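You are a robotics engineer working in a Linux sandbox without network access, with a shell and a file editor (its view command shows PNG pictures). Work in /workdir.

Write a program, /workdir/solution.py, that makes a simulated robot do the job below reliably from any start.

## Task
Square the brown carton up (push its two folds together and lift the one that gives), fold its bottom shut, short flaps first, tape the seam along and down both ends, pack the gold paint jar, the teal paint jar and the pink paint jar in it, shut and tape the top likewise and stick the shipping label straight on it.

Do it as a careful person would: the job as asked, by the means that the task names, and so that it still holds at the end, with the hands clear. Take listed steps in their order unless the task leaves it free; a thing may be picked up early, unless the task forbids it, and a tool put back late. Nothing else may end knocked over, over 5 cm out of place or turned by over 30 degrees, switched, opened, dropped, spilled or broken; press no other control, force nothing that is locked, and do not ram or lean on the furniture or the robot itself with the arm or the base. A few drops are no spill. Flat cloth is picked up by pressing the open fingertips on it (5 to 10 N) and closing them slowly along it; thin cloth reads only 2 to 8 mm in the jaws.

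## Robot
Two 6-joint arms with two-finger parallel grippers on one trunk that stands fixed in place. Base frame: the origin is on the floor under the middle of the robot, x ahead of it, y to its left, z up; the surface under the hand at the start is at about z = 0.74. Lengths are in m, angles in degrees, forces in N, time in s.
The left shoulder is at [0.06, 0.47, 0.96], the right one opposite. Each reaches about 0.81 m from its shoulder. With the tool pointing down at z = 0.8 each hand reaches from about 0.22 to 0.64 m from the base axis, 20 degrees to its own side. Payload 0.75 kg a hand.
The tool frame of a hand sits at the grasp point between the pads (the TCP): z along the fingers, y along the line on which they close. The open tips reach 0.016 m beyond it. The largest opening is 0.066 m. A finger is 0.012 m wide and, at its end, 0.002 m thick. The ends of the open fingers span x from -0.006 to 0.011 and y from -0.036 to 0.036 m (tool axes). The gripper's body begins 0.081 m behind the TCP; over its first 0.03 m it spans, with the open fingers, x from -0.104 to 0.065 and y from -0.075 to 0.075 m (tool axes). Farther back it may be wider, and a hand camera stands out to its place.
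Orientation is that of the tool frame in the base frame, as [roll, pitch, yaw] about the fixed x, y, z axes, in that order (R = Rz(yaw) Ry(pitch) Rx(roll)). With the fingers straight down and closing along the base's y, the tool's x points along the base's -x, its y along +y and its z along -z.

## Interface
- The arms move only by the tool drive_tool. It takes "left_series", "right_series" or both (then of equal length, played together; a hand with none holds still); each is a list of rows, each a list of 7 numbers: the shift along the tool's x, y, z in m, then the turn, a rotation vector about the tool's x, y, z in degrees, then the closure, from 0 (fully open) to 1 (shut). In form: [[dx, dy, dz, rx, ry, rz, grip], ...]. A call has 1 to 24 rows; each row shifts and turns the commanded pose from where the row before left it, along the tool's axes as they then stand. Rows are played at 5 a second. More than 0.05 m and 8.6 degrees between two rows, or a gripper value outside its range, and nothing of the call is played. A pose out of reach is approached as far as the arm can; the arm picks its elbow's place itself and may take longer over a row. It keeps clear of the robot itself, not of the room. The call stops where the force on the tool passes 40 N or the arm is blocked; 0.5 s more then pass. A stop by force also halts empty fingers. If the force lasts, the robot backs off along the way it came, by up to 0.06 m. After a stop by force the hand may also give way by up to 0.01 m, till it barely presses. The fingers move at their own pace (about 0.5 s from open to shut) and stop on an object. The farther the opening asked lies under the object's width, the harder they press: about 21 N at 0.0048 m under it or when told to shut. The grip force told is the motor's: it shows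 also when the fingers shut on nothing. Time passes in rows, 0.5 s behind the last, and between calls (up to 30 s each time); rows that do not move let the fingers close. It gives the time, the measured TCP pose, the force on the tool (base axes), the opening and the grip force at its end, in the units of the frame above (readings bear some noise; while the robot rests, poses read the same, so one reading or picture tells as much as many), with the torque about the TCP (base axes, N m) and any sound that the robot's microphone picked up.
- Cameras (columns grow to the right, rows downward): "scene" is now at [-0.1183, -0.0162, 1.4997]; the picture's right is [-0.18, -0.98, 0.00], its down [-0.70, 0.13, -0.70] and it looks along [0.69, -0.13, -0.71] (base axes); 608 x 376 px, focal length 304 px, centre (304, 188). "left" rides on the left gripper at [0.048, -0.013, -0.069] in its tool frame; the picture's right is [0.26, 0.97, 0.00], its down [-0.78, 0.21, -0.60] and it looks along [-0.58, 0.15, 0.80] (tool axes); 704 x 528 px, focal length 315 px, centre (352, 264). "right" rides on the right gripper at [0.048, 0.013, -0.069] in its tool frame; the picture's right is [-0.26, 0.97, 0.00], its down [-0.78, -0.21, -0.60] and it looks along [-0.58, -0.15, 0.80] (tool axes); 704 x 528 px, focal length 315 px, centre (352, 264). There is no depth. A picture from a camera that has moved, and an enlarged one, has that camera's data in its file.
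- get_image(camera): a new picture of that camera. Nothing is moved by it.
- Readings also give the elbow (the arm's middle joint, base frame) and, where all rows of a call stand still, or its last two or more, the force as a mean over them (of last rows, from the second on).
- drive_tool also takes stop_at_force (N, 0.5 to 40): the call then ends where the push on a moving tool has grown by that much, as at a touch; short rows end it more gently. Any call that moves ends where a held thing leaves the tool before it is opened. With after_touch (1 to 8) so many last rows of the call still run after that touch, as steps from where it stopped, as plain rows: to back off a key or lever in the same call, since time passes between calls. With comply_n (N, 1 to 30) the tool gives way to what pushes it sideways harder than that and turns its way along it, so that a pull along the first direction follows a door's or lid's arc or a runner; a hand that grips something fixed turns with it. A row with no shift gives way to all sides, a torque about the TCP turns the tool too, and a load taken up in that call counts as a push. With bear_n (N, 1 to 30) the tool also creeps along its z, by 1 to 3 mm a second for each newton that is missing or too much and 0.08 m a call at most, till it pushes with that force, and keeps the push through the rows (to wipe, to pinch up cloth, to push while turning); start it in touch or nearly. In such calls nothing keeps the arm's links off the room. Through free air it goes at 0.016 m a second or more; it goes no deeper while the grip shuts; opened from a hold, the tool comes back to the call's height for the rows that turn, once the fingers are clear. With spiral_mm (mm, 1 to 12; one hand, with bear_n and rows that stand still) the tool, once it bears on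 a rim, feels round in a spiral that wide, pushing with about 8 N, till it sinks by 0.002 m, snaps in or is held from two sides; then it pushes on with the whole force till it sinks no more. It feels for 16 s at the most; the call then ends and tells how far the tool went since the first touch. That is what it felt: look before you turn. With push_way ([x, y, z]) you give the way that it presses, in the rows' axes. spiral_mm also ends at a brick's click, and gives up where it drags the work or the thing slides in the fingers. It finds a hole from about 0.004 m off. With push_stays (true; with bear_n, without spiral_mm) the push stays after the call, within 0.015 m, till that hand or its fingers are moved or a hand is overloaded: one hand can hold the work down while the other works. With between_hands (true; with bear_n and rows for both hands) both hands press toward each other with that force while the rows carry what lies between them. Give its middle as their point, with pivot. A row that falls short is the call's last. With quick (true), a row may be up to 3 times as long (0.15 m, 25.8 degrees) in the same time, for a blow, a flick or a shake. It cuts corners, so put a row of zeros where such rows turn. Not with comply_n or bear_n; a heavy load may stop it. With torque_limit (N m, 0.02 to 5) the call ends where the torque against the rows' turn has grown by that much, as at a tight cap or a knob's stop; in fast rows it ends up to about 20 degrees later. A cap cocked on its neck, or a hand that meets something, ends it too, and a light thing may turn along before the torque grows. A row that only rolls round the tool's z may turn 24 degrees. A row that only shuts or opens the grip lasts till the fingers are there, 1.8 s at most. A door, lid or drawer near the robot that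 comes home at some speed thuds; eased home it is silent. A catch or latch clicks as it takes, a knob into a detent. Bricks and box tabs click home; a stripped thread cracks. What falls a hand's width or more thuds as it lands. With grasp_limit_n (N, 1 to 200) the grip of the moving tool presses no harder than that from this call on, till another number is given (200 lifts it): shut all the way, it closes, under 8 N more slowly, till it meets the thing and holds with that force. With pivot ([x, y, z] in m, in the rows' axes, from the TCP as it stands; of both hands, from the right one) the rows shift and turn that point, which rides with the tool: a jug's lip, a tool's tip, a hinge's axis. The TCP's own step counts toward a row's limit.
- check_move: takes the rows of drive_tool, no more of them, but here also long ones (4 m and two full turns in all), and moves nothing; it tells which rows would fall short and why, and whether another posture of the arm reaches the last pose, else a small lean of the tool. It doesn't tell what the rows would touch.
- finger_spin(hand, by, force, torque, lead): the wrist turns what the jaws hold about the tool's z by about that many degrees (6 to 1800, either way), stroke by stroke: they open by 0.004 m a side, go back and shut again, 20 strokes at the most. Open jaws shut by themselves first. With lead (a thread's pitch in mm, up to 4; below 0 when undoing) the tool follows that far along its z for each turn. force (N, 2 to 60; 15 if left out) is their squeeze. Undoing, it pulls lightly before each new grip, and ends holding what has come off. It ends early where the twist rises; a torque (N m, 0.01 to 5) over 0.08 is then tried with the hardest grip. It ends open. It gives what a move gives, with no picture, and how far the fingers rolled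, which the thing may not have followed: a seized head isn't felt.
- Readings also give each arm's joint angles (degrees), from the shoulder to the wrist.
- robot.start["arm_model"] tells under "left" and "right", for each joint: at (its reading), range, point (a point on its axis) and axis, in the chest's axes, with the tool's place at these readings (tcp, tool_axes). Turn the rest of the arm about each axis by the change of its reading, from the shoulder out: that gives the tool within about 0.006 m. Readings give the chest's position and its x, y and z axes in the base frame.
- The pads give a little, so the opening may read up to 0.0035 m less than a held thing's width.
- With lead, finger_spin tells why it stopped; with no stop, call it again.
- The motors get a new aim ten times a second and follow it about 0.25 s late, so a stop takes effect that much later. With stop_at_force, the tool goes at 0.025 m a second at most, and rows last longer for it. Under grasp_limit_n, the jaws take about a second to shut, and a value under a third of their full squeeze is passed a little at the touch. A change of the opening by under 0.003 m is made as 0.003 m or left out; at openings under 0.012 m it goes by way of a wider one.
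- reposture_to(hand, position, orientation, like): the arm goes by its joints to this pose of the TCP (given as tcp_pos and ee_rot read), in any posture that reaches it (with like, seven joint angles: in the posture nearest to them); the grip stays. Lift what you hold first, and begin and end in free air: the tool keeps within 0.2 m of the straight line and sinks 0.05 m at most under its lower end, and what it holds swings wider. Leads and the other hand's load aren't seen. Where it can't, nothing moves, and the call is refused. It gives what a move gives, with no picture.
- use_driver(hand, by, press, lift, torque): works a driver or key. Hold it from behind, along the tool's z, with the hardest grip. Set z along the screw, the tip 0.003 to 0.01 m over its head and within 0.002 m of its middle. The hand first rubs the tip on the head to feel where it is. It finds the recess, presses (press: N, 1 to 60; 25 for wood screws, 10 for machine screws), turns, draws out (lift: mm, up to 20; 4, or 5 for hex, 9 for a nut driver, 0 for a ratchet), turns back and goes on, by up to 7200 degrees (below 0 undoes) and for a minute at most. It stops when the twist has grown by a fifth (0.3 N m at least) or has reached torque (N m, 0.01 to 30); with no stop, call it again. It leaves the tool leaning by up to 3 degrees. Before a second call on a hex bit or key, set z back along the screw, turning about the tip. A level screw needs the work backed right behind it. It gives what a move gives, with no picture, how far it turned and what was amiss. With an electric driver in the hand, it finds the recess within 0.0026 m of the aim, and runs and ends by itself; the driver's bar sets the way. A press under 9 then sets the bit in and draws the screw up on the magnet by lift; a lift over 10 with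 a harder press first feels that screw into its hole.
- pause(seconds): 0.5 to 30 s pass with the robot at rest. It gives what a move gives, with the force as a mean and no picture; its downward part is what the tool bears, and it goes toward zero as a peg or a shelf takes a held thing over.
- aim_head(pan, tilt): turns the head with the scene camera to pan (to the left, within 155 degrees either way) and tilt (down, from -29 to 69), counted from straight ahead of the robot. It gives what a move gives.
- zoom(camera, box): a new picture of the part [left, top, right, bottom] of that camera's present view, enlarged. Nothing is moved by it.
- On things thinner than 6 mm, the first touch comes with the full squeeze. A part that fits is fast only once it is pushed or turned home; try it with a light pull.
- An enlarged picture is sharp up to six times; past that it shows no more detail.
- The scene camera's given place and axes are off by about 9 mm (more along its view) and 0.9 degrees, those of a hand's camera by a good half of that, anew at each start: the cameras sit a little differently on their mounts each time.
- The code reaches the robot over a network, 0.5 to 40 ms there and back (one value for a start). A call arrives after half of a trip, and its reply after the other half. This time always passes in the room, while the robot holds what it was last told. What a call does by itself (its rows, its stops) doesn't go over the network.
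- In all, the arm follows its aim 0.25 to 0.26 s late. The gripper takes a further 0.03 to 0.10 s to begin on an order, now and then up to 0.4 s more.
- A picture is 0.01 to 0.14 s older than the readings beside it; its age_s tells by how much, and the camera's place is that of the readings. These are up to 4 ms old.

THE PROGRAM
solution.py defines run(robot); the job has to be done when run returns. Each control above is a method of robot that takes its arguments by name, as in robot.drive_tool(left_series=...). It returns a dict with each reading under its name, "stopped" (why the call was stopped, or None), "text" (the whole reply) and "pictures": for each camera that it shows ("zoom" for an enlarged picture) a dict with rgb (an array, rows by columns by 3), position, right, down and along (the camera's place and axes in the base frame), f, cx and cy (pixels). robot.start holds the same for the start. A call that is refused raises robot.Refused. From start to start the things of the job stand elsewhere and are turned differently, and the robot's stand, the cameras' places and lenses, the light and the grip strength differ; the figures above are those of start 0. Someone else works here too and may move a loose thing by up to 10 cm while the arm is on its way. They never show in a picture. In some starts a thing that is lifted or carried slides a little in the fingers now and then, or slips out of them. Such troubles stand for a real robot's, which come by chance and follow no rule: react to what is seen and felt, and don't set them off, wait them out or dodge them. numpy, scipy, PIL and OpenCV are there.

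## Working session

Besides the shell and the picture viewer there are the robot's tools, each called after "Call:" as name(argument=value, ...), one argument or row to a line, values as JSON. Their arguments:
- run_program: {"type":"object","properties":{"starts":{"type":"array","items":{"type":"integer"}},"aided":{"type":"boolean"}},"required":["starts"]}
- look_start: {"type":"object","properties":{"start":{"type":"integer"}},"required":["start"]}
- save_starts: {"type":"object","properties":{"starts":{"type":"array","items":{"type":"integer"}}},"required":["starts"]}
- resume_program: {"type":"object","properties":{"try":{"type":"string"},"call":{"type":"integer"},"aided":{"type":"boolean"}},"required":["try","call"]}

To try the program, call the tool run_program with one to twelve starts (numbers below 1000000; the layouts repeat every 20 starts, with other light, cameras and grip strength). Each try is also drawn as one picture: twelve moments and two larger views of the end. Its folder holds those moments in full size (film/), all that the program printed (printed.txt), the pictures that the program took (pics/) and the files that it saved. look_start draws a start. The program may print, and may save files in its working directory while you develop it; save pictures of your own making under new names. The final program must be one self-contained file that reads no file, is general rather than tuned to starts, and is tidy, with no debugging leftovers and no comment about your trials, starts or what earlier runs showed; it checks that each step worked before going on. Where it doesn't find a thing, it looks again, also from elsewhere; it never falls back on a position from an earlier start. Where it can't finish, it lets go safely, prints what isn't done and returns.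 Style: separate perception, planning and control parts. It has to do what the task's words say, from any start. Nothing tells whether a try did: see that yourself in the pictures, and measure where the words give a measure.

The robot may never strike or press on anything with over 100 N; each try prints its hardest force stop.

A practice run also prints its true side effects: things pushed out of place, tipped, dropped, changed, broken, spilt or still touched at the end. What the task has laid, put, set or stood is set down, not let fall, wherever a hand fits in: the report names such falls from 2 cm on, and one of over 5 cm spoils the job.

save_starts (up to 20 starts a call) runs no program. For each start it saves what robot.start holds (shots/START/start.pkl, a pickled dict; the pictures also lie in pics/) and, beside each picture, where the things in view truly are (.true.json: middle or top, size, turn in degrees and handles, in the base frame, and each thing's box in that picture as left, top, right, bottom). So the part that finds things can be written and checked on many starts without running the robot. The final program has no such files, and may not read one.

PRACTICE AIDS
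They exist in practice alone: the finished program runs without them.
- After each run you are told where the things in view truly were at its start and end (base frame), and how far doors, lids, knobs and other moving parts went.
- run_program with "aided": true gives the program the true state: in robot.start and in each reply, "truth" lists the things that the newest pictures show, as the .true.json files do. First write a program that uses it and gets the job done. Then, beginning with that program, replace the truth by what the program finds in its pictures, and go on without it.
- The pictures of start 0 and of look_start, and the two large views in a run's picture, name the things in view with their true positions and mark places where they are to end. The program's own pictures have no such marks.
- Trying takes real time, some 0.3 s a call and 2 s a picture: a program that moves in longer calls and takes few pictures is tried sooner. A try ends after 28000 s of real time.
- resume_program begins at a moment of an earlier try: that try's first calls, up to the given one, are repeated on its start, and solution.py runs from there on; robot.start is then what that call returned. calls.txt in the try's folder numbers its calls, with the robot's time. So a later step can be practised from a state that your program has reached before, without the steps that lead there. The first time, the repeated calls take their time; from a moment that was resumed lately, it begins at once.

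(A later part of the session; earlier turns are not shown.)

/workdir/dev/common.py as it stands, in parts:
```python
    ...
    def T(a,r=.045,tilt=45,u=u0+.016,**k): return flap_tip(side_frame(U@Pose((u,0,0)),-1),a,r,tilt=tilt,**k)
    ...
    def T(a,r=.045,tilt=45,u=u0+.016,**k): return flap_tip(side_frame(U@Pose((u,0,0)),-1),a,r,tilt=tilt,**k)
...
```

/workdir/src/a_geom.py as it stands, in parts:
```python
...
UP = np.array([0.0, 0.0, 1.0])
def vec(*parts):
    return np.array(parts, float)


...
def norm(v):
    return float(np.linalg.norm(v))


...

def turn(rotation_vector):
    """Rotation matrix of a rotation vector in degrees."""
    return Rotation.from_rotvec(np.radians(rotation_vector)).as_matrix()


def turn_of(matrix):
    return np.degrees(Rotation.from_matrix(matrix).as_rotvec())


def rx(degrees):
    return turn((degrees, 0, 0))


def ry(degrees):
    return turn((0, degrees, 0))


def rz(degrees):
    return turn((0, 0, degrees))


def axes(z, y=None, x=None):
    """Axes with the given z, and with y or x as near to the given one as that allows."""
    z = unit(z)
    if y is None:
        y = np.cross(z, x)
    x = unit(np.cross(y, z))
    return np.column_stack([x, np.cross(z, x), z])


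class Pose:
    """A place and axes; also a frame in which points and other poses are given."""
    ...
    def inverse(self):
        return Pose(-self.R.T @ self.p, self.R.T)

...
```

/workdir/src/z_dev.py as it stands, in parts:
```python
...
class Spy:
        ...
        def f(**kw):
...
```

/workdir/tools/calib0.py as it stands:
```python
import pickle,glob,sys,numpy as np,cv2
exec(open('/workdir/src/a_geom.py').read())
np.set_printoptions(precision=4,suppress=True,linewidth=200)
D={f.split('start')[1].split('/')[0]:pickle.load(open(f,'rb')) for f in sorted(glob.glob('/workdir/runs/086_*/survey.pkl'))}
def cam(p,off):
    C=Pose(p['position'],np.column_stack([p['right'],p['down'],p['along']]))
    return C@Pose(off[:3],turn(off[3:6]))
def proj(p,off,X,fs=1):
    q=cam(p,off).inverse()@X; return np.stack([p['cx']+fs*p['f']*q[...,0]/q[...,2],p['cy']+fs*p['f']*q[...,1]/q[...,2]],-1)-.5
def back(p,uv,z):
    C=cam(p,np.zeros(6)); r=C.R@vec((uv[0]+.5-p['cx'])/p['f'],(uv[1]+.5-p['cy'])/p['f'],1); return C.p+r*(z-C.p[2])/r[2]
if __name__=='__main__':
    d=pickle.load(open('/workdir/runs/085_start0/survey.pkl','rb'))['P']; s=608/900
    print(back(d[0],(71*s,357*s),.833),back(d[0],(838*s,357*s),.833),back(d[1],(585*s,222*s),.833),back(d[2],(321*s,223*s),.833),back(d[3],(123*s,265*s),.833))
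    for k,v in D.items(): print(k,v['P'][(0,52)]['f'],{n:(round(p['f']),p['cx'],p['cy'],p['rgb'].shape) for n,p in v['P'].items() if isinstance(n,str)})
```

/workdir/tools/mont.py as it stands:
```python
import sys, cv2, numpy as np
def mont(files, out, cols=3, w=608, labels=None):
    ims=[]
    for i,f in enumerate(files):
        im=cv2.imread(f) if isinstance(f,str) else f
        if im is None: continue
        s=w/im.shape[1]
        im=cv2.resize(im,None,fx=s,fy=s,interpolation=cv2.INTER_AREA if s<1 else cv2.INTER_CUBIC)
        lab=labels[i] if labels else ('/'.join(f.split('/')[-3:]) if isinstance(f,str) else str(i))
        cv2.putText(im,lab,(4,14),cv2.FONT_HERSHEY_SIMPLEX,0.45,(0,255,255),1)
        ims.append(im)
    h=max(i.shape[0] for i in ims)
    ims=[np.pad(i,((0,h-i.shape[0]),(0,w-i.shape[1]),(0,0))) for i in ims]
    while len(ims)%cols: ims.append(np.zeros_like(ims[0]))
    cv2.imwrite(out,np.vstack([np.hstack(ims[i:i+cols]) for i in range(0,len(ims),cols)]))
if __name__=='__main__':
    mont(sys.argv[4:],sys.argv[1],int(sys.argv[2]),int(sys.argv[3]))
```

View /workdir/v/a.png

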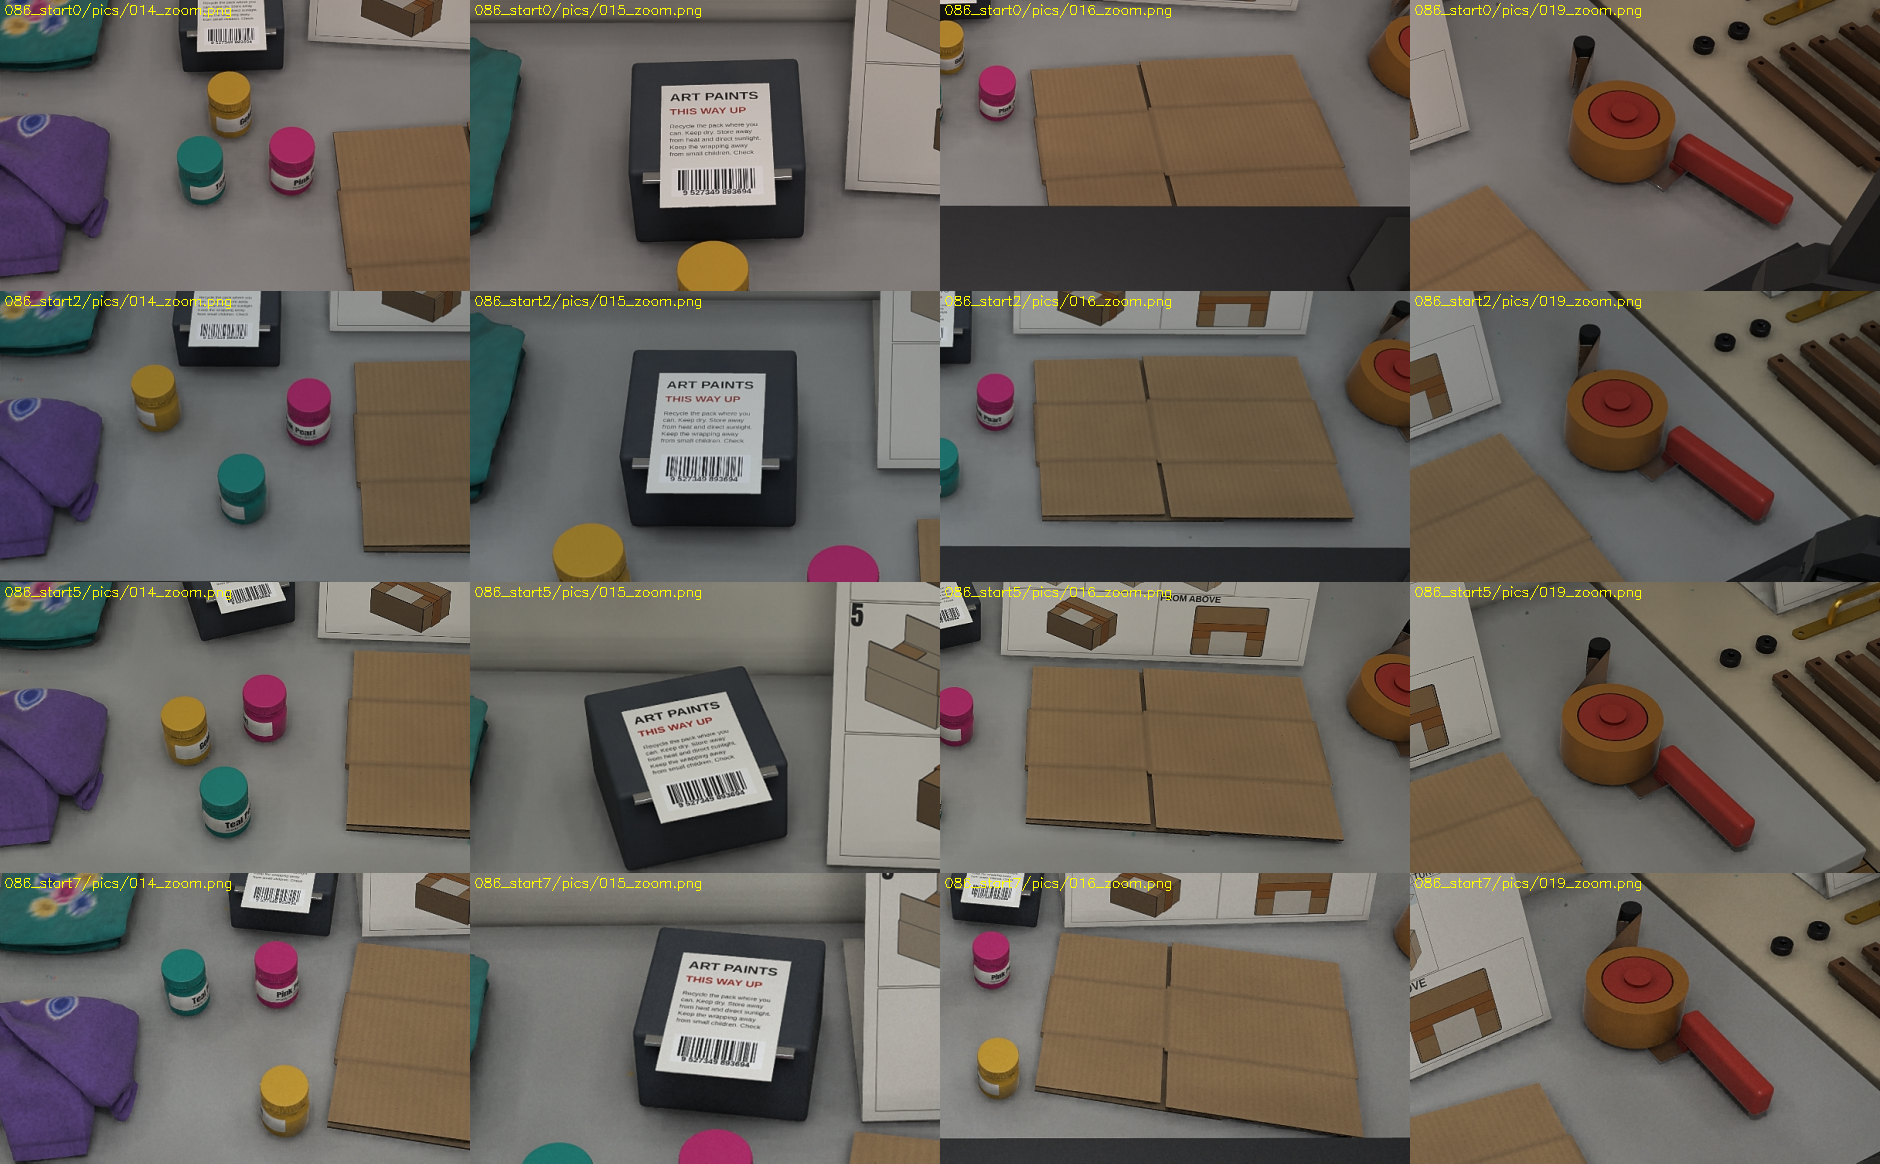

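```bash
cd /workdir && python3 - <<'E'
s=open('src/a_geom.py').read()
old=s[s.index('def turn(rotation_vector)'):s.index('def axes(')]
new='''def turn(rotation_vector):
    """Rotation matrix of a rotation vector in degrees."""
    return cv2.Rodrigues(np.radians(np.asarray(rotation_vector, float)))[0]


def turn_of(matrix):
    return np.degrees(Rotation.from_matrix(matrix).as_rotvec())


def rx(degrees):
    return turn((degrees, 0, 0))


def ry(degrees):
    return turn((0, degrees, 0))


def rz(degrees):
    return turn((0, 0, degrees))


'''
s=s.replace(old,new); open('src/a_geom.py','w').write(s)
E
cat > tools/calib1.py <<'E'
exec(open('/workdir/tools/calib0.py').read().split("if __name__")[0])
from scipy import ndimage,optimize
def sample(img,uv): return np.stack([ndimage.map_coordinates(img[...,k].astype(float),[uv[...,1],uv[...,0]],order=1,mode='nearest') for k in range(3)],-1)
def edges(g):
    xf,xr,yl,yr,z=g
    E=[]
    for y in np.linspace(-.33,.33,34): E.append((0,(xf,y,z),(1,0,0)))
    for y in np.linspace(-.58,.58,50): E.append((1,(xr,y,z),(-1,0,0)))
    for x in np.linspace(-.23,-.09,12): E+= [(2,(x,yl,z),(0,1,0)),(3,(x,yr,z),(0,-1,0))]
    return np.array([e[0] for e in E]),np.array([e[1] for e in E]),np.array([e[2] for e in E],float)
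G0=vec(.18,-.24,.6,-.6,.833)
def observe(p,off,g,reach):
    kind,X,N=edges(g); C=cam(p,off).inverse(); ok=(C@X)[:,2]>.2
    uv=proj(p,off,X); t=proj(p,off,X+.01*np.cross(N,UP))-uv; n=np.stack([t[:,1],-t[:,0]],1); n/=np.linalg.norm(n,axis=1)[:,None]
    n*=np.sign(np.sum(n*(proj(p,off,X+.01*N)-uv),1))[:,None]; t/=np.linalg.norm(t,axis=1)[:,None]
    ok&=(uv>reach+3).all(1)&(uv<np.array(p['rgb'].shape[1::-1])-reach-4).all(1)
    s=np.arange(-reach,reach+.01,.25)
    prof=np.mean([sample(p['rgb'],uv[:,None]+s[None,:,None]*n[:,None]+k*t[:,None]) for k in(-1,0,1)],0).max(-1)
    gr=ndimage.gaussian_filter1d(prof,2.5,axis=1,order=1,mode='nearest')*4; i=gr.argmax(1); r=np.arange(len(i))
    inner=prof[r,np.clip(i-10,0,len(s)-1)]; outer=prof[r,np.clip(i+10,0,len(s)-1)]
    ok&=(i>4)&(i<len(s)-5)&(outer>1.45*inner)&(gr[r,i]>8)
    return [(p,k,uv[k]+s[i[k]]*n[k],n[k]) for k in np.flatnonzero(ok)]
def solve(views,g=G0,kinds=(0,1,2,3),off=None):
    off=np.zeros(6); kind,X,N=edges(g)
    for reach in (14,6,4):
        O=[[o for o in observe(p,off,g,reach) if kind[o[1]] in kinds] for p in views]; O=[(o[0][0],np.array([a[1] for a in o]),np.array([a[2] for a in o]),np.array([a[3] for a in o])) for o in O if o]
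        res=lambda x,g=g:np.concatenate([np.sum((proj(p,x,edges(g)[1][k])-uv)*n,1) for p,k,uv,n in O])
        off=optimize.least_squares(lambda x:np.r_[res(x),.3*x/vec(.006,.006,.009,.6,.6,.6)],off,loss='cauchy',f_scale=.4,x_scale=vec(.01,.01,.01,1,1,1)).x
    return off,res,O
if __name__=='__main__':
  for kinds in ((0,1,2,3),(1,2,3)):
    for k,v in D.items():
        off,res,O=solve([v['P'][a] for a in((-75,62),(75,62),(0,52))],kinds=kinds); r=res(off); kk=np.concatenate([edges(G0)[0][o[1]] for o in O])
        print(k,np.round(off*vec(1e3,1e3,1e3,1,1,1),2),[(int((kk==j).sum()),round(float(np.median(r[kk==j])),2),round(float(np.median(abs(r[kk==j]))),2)) for j in kinds if (kk==j).any()])
E
python3 tools/calib1.py
```

```text
0 [  2.89 -16.52   5.21  -1.34  -0.57  -0.05] [(74, 0.19, 0.22), (46, 0.28, 0.28), (12, -0.22, 0.22), (12, -0.41, 0.41)]
1 [ 6.16 18.21 -3.37  0.45 -1.01 -0.59] [(72, 0.01, 0.05), (43, -0.56, 0.56)]
2 [ 4.07 -8.93  0.35 -1.05 -0.14 -0.2 ] [(74, 0.16, 0.25), (46, 0.0, 0.25), (12, 0.01, 0.02), (12, -0.71, 0.71)]
3 [-1.58 -4.14 -4.69  0.27  0.83 -0.03] [(82, 0.14, 0.17), (48, 0.21, 0.21), (15, -0.91, 0.91), (16, -1.15, 1.15)]
5 [-23.84  18.8   12.5    0.81   2.12  -1.28] [(81, 0.0, 0.04), (28, -0.21, 0.22), (2, 2.33, 2.33)]
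6 [-4.45 25.88 21.5  -0.5   0.56 -0.53] [(72, 0.01, 0.09), (49, -1.56, 1.72)]
7 [  0.99 -11.44  11.77  -1.05  -0.92   0.38] [(75, 0.09, 0.21), (48, 0.04, 0.07), (12, -0.85, 0.85), (12, -0.07, 0.07)]
8 [  1.32  40.1  -14.17   1.6   -0.3   -0.4 ] [(61, -0.88, 0.93), (45, -0.01, 0.04), (12, 0.36, 0.36), (12, 0.01, 0.03)]
9 [-0.64 -6.54  9.42 -0.93 -0.12 -0.5 ] [(78, 0.25, 0.26), (48, 0.26, 0.26), (14, -0.29, 0.29), (12, -0.54, 0.54)]
0 [ 3.24  1.42  2.39 -0.2  -0.56  0.08] [(46, 0.0, 0.01), (12, 0.01, 0.01), (12, 0.01, 0.01)]
1 [  5.46  -0.33 -14.41   0.64  -1.05  -0.45] [(47, -0.01, 0.02), (12, -0.0, 0.01), (12, 0.01, 0.01)]
2 [ 9.93  9.64  2.15  0.16 -0.6   0.08] [(46, -0.01, 0.01), (12, 0.06, 0.18), (12, -0.01, 0.12)]
3 [-0.66  5.19 -2.7   0.66  0.75 -0.02] [(50, 0.01, 0.01), (15, 0.0, 0.0), (16, 0.0, 0.01)]
5 [-7.84  0.51 17.56  1.12  1.2  -1.14] [(46, -0.02, 0.02), (12, -0.0, 0.12), (12, -0.0, 0.01)]
6 [ 4.08  9.81 17.09 -0.21  0.06 -0.35] [(49, -0.01, 0.02), (14, 0.01, 0.01), (13, 0.01, 0.01)]
7 [-5.21  3.79 12.81 -0.08 -0.44  0.09] [(48, -0.02, 0.02), (12, -0.05, 0.18), (12, 0.04, 0.05)]
8 [  0.58   8.27 -17.69  -0.51  -0.25  -0.35] [(46, -0.01, 0.03), (18, 0.24, 0.24), (17, -0.25, 0.25)]
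9 [ 1.2   8.94  8.53  0.02 -0.28 -0.48] [(48, -0.0, 0.01), (14, 0.03, 0.03), (13, -0.0, 0.01)]
```

```bash
cd /workdir && cat > tools/calib2.py <<'E'
exec(open('/workdir/tools/calib1.py').read().split("if __name__")[0])
S={}
for k in '02379':
    v=D[k]; views=[v['P'][a] for a in((-75,62),(75,62),(0,52),(-30,52),(25,52))]
    off,res,O=solve(views,kinds=(1,2,3)); kind,X,N=edges(G0)
    O=[observe(p,off,G0,4) for p in views]; O=[(o[0][0],np.array([a[1] for a in o]),np.array([a[2] for a in o]),np.array([a[3] for a in o])) for o in O if o]
    S[k]=(off,O)
def allres(x,zfix=None):
    g=vec(x[0],x[1],x[2],-x[2],x[3] if zfix is None else zfix); X=edges(g)[1]; out=[]
    for i,(k,(off,O)) in enumerate(S.items()):
        o=x[4+6*i:10+6*i]
        out+=[np.sum((proj(p,o,X[kk])-uv)*n,1) for p,kk,uv,n in O]+[.1*o/vec(.006,.006,.009,.6,.6,.6)]
    return np.concatenate(out)
for zfix in (None,.833,.83,.84):
    x0=np.r_[.18,-.24,.6,.833,np.concatenate([s[0] for s in S.values()])]
    r=optimize.least_squares(allres,x0,loss='cauchy',f_scale=.2,x_scale=np.r_[[.01]*4,np.tile([.01,.01,.01,1,1,1],len(S))],kwargs=dict(zfix=zfix))
    print(zfix,r.x[:4],r.cost,np.median(abs(r.fun))); print(np.round(r.x[4:].reshape(-1,6)*vec(1e3,1e3,1e3,1,1,1),2))
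E
python3 tools/calib2.py
```

```text
Traceback (most recent call last):
  File "/workdir/tools/calib2.py", line 1, in <module>
    exec(open('/workdir/tools/calib1.py').read().split("if __name__")[0])
    ~~~~^^^^^^^^^^^^^^^^^^^^^^^^^^^^^^^^^^^^^^^^^^^^^^^^^^^^^^^^^^^^^^^^^
  File "<string>", line 1
    exec(open('/workdir/tools/calib0.py').read().split("
                                                       ^
SyntaxError: unterminated string literal (detected at line 1)
```

```bash
cd /workdir && sed -i '1s/.*/from calib0 import */' tools/calib1.py && sed -i '1s/.*/from calib1 import */' tools/calib2.py && python3 tools/calib2.py
```

```text
None [ 0.1101 -0.2343  0.497   0.9577] 12.952507366833476 0.08075866524637121
[[  1.98   6.41 -15.12  -0.08  -0.49   0.04]
 [  3.89  14.36 -18.94   0.36  -0.17  -0.16]
 [ -0.92   7.16 -19.92   0.59   0.8   -0.  ]
 [  0.8    7.16  -8.68  -0.1   -0.95   0.34]
 [  0.97  10.72 -10.64  -0.02  -0.27  -0.47]]
0.833 [ 0.1774 -0.2399  0.6022 25.5991] 13.009442428943585 0.08223567675501327
[[ 2.45  0.62  2.42 -0.13 -0.49  0.04]
 [ 4.86 10.03 -2.16  0.29 -0.19 -0.17]
 [-1.09  1.54 -3.36  0.53  0.8  -0.  ]
 [ 0.85  0.87 10.54 -0.21 -0.94  0.34]
 [ 1.17  5.84  7.87 -0.08 -0.27 -0.47]]
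0.83 [ 0.179  -0.2401  0.6047  2.4963] 13.012698124667242 0.08208659209944544
[[ 2.46  0.48  2.84 -0.14 -0.49  0.04]
 [ 4.88  9.92 -1.76  0.29 -0.19 -0.17]
 [-1.1   1.4  -2.96  0.53  0.8  -0.  ]
 [ 0.85  0.71 11.   -0.22 -0.94  0.34]
 [ 1.18  5.71  8.31 -0.08 -0.27 -0.47]]
0.84 [ 0.1736 -0.2396  0.5963  1.3477] 13.00220941556691 0.08187804725269356
[[ 2.42  0.97  1.44 -0.13 -0.49  0.04]
 [ 4.8  10.29 -3.1   0.29 -0.19 -0.17]
 [-1.08  1.87 -4.28  0.53  0.8  -0.  ]
 [ 0.85  1.24  9.46 -0.21 -0.94  0.34]
 [ 1.16  6.13  6.84 -0.08 -0.27 -0.47]]
```

```bash
cd /workdir && cat > tools/calib3.py <<'E'
from calib1 import *
for k in '02379':
    v=D[k]; names=((-75,62),(75,62),(0,52),(-30,52),(25,52)); views=[v['P'][a] for a in names]
    off,res,O=solve(views,kinds=(1,2,3)); kind,X,N=edges(G0)
    out=[]
    for a,p in zip(names,views):
        o=[e for e in observe(p,off,G0,4) if kind[e[1]]==0]
        C=cam(p,off); pts=[]
        for e in o:
            r=C.R@vec((e[2][0]+.5-p['cx'])/p['f'],(e[2][1]+.5-p['cy'])/p['f'],1); pts.append(C.p+r*(.833-C.p[2])/r[2])
        pts=np.array(pts); f=np.polyfit(pts[:,1],pts[:,0],1); out.append((a,round(f[1]*1e3,1),round(f[0]*1e3,1),round(np.median(abs(np.polyval(f,pts[:,1])-pts[:,0]))*1e3,2)))
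    print(k,out)
E
python3 tools/calib3.py; python3 - <<'E'
import cv2,glob
a=[cv2.resize(cv2.imread(sorted(glob.glob(f'/workdir/runs/086_start{s}/pics/*_scene.png'))[5])[225:275,200:300],None,fx=6,fy=6,interpolation=cv2.INTER_NEAREST) for s in (0,1,5)]
import numpy as np
cv2.imwrite('/workdir/v/a.png',np.clip(np.hstack(a)*1.8,0,255))
E
```

```text
0 [((-75, 62), np.float64(176.3), np.float64(-1.5), np.float64(0.12)), ((75, 62), np.float64(176.1), np.float64(1.9), np.float64(0.14)), ((0, 52), np.float64(175.7), np.float64(1.9), np.float64(0.19)), ((-30, 52), np.float64(175.9), np.float64(-0.4), np.float64(0.14)), ((25, 52), np.float64(176.1), np.float64(-0.9), np.float64(0.33))]
2 [((-75, 62), np.float64(175.7), np.float64(2.2), np.float64(0.1)), ((75, 62), np.float64(174.1), np.float64(0.3), np.float64(0.16)), ((0, 52), np.float64(175.6), np.float64(1.5), np.float64(0.23)), ((-30, 52), np.float64(176.1), np.float64(2.1), np.float64(0.26)), ((25, 52), np.float64(175.1), np.float64(1.3), np.float64(0.18))]
3 [((-75, 62), np.float64(176.3), np.float64(-1.0), np.float64(0.23)), ((75, 62), np.float64(176.3), np.float64(-1.6), np.float64(0.62)), ((0, 52), np.float64(176.2), np.float64(-1.8), np.float64(0.63)), ((-30, 52), np.float64(176.2), np.float64(-0.8), np.float64(0.46)), ((25, 52), np.float64(175.7), np.float64(0.9), np.float64(0.29))]
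7 [((-75, 62), np.float64(174.4), np.float64(-10.4), np.float64(0.65)), ((75, 62), np.float64(176.2), np.float64(-1.8), np.float64(0.2)), ((0, 52), np.float64(176.6), np.float64(-6.8), np.float64(0.99)), ((-30, 52), np.float64(175.8), np.float64(-7.4), np.float64(0.84)), ((25, 52), np.float64(176.7), np.float64(-6.6), np.float64(0.66))]
9 [((-75, 62), np.float64(176.2), np.float64(-5.3), np.float64(0.44)), ((75, 62), np.float64(175.6), np.float64(2.4), np.float64(0.18)), ((0, 52), np.float64(176.1), np.float64(-2.1), np.float64(0.55)), ((-30, 52), np.float64(176.3), np.float64(-4.1), np.float64(0.63)), ((25, 52), np.float64(175.8), np.float64(-0.7), np.float64(0.38))][ WARN:0@0.058] global loadsave.cpp:1063 imwrite_ Unsupported depth image for selected encoder is fallbacked to CV_8U.
```

View /workdir/v/a.png

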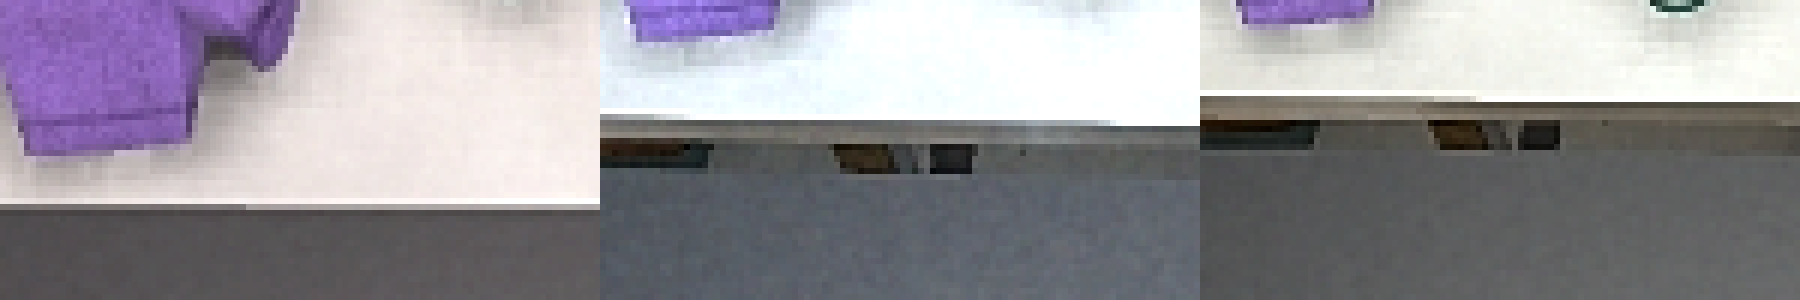

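```bash
cd /workdir
cat > tools/colours.py <<'E'
from calib1 import *
G=vec(.18,-.24,.605,-.605,.83)
for k,v in D.items():
    P=v['P']; T=v['T']; off=solve([P[a] for a in((-75,62),(75,62))],g=G,kinds=(1,2,3))[0]
    def col(p,X,r=2):
        u,w=np.round(proj(p,off,np.array(X,float))).astype(int); return p['rgb'][w-r:w+r+1,u-r:u+r+1].reshape(-1,3).mean(0)
    p=P[(0,52)]; pts=np.array([(x,y,.74) for x in np.linspace(.32,.6,15) for y in np.linspace(-.3,.7,40)]); uv=np.round(proj(p,off,pts)).astype(int); uv=uv[(uv[:,0]>=0)&(uv[:,0]<608)]; c=p['rgb'][uv[:,1],uv[:,0]].astype(float)
    c=c[(c.min(1)>.8*c.max(1))&(c.max(1)>60)]; W=np.median(c,0)
    def hs(c):
        c=c/W; h,s,val=cv2.cvtColor(np.float32(c)[None,None],cv2.COLOR_RGB2HSV)[0,0]; return f'{h:3.0f},{s:.2f},{val:.2f}'
    o=[hs(col(P['jars'],np.array(T[n+' paint jar']['centre'])+(0,0,.032))) for n in('gold','teal','pink')]
    o+=[hs(col(P['carton'],np.array(T['brown carton']['centre'])+(.02,-.13,.01)))]
    L=T['shipping label']; o+=[hs(col(P['label'],Pose(L['centre'],rz(L['yaw']+90))@(-.053,0,0),1)),hs(col(P['label'],Pose(L['centre'],rz(L['yaw']+90))@(.03,.048,0)))]
    if 'gun' in P:
        g=T['red tape gun']; Gf=Pose(g['centre'],rz(g['yaw']))@Pose((.1415,-.0505,0)); o+=[hs(col(P['gun'],Gf@(-.23,.033,.018))),hs(col(P['gun'],Gf@(-.11,.058+.047,.025),1))]
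    o+=['floor '+hs(P[(75,62)]['rgb'][300:330,150:200].reshape(-1,3).mean(0))]
    print(k,W,' | '.join(o))
E
python3 tools/colours.py; ls runs/08[0-4]*/pics/*zoom.png | wc -l;  python3 tools/mont.py v/a.png 4 470 $(ls runs/080*/pics/*zoom.png | head -4) $(ls runs/081*/pics/*zoom.png | head -4) $(ls runs/082*/pics/*zoom.png | tail -4) $(ls runs/084*/pics/*zoom.png | head -4)
```

```text
0 [125. 120. 117.]  42,0.74,1.34 | 177,0.73,0.88 | 331,0.74,1.31 |  32,0.42,0.98 |  25,0.01,1.61 | 218,0.13,0.47 |   4,0.73,0.96 |  30,0.73,0.96 | floor  32,0.51,1.05
1 [125. 131. 134.]  41,0.72,1.37 | 176,0.76,0.86 | 331,0.74,1.29 |  31,0.40,0.90 |   7,0.01,1.56 | 215,0.16,0.47 |   3,0.67,0.92 |  31,0.71,0.94 | floor  33,0.50,0.94
2 [110. 113. 114.]  41,0.74,1.33 | 177,0.74,0.92 | 331,0.75,1.29 |  32,0.41,0.97 |  51,0.01,1.63 | 212,0.16,0.49 |   4,0.64,0.94 |  31,0.72,0.96 | floor  32,0.50,1.10
3 [142. 150. 152.]  42,0.73,1.34 | 177,0.73,0.89 | 331,0.72,1.27 |  31,0.41,0.93 | 354,0.01,1.58 | 217,0.14,0.48 | floor  33,0.48,0.97
5 [122. 123. 118.]  42,0.74,1.35 | 177,0.72,0.93 | 331,0.75,1.29 |  31,0.41,0.95 | 339,0.01,1.59 | 220,0.14,0.48 |   4,0.73,0.95 |  31,0.73,0.95 | floor  32,0.51,0.95
6 [145. 140. 131.]  43,0.73,1.41 | 176,0.72,0.95 | 331,0.74,1.28 |  32,0.42,0.97 | 177,0.00,1.61 | 214,0.13,0.49 | floor  33,0.51,0.92
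7 [126. 127. 124.]  42,0.71,1.46 | 176,0.74,0.91 | 331,0.74,1.32 |  30,0.40,1.00 |   2,0.01,1.65 | 208,0.13,0.49 |   4,0.72,1.03 |  30,0.71,0.95 | floor  32,0.51,0.98
8 [170. 162. 153.]  42,0.71,1.33 | 177,0.73,0.90 | 331,0.73,1.22 |  31,0.39,0.92 | 191,0.04,1.56 | 217,0.13,0.49 | floor  33,0.51,0.90
9 [112. 111. 107.]  42,0.75,1.46 | 177,0.73,0.99 | 332,0.74,1.36 |  31,0.41,0.92 |  43,0.01,1.71 | 220,0.13,0.51 | floor  33,0.51,1.00
25
```

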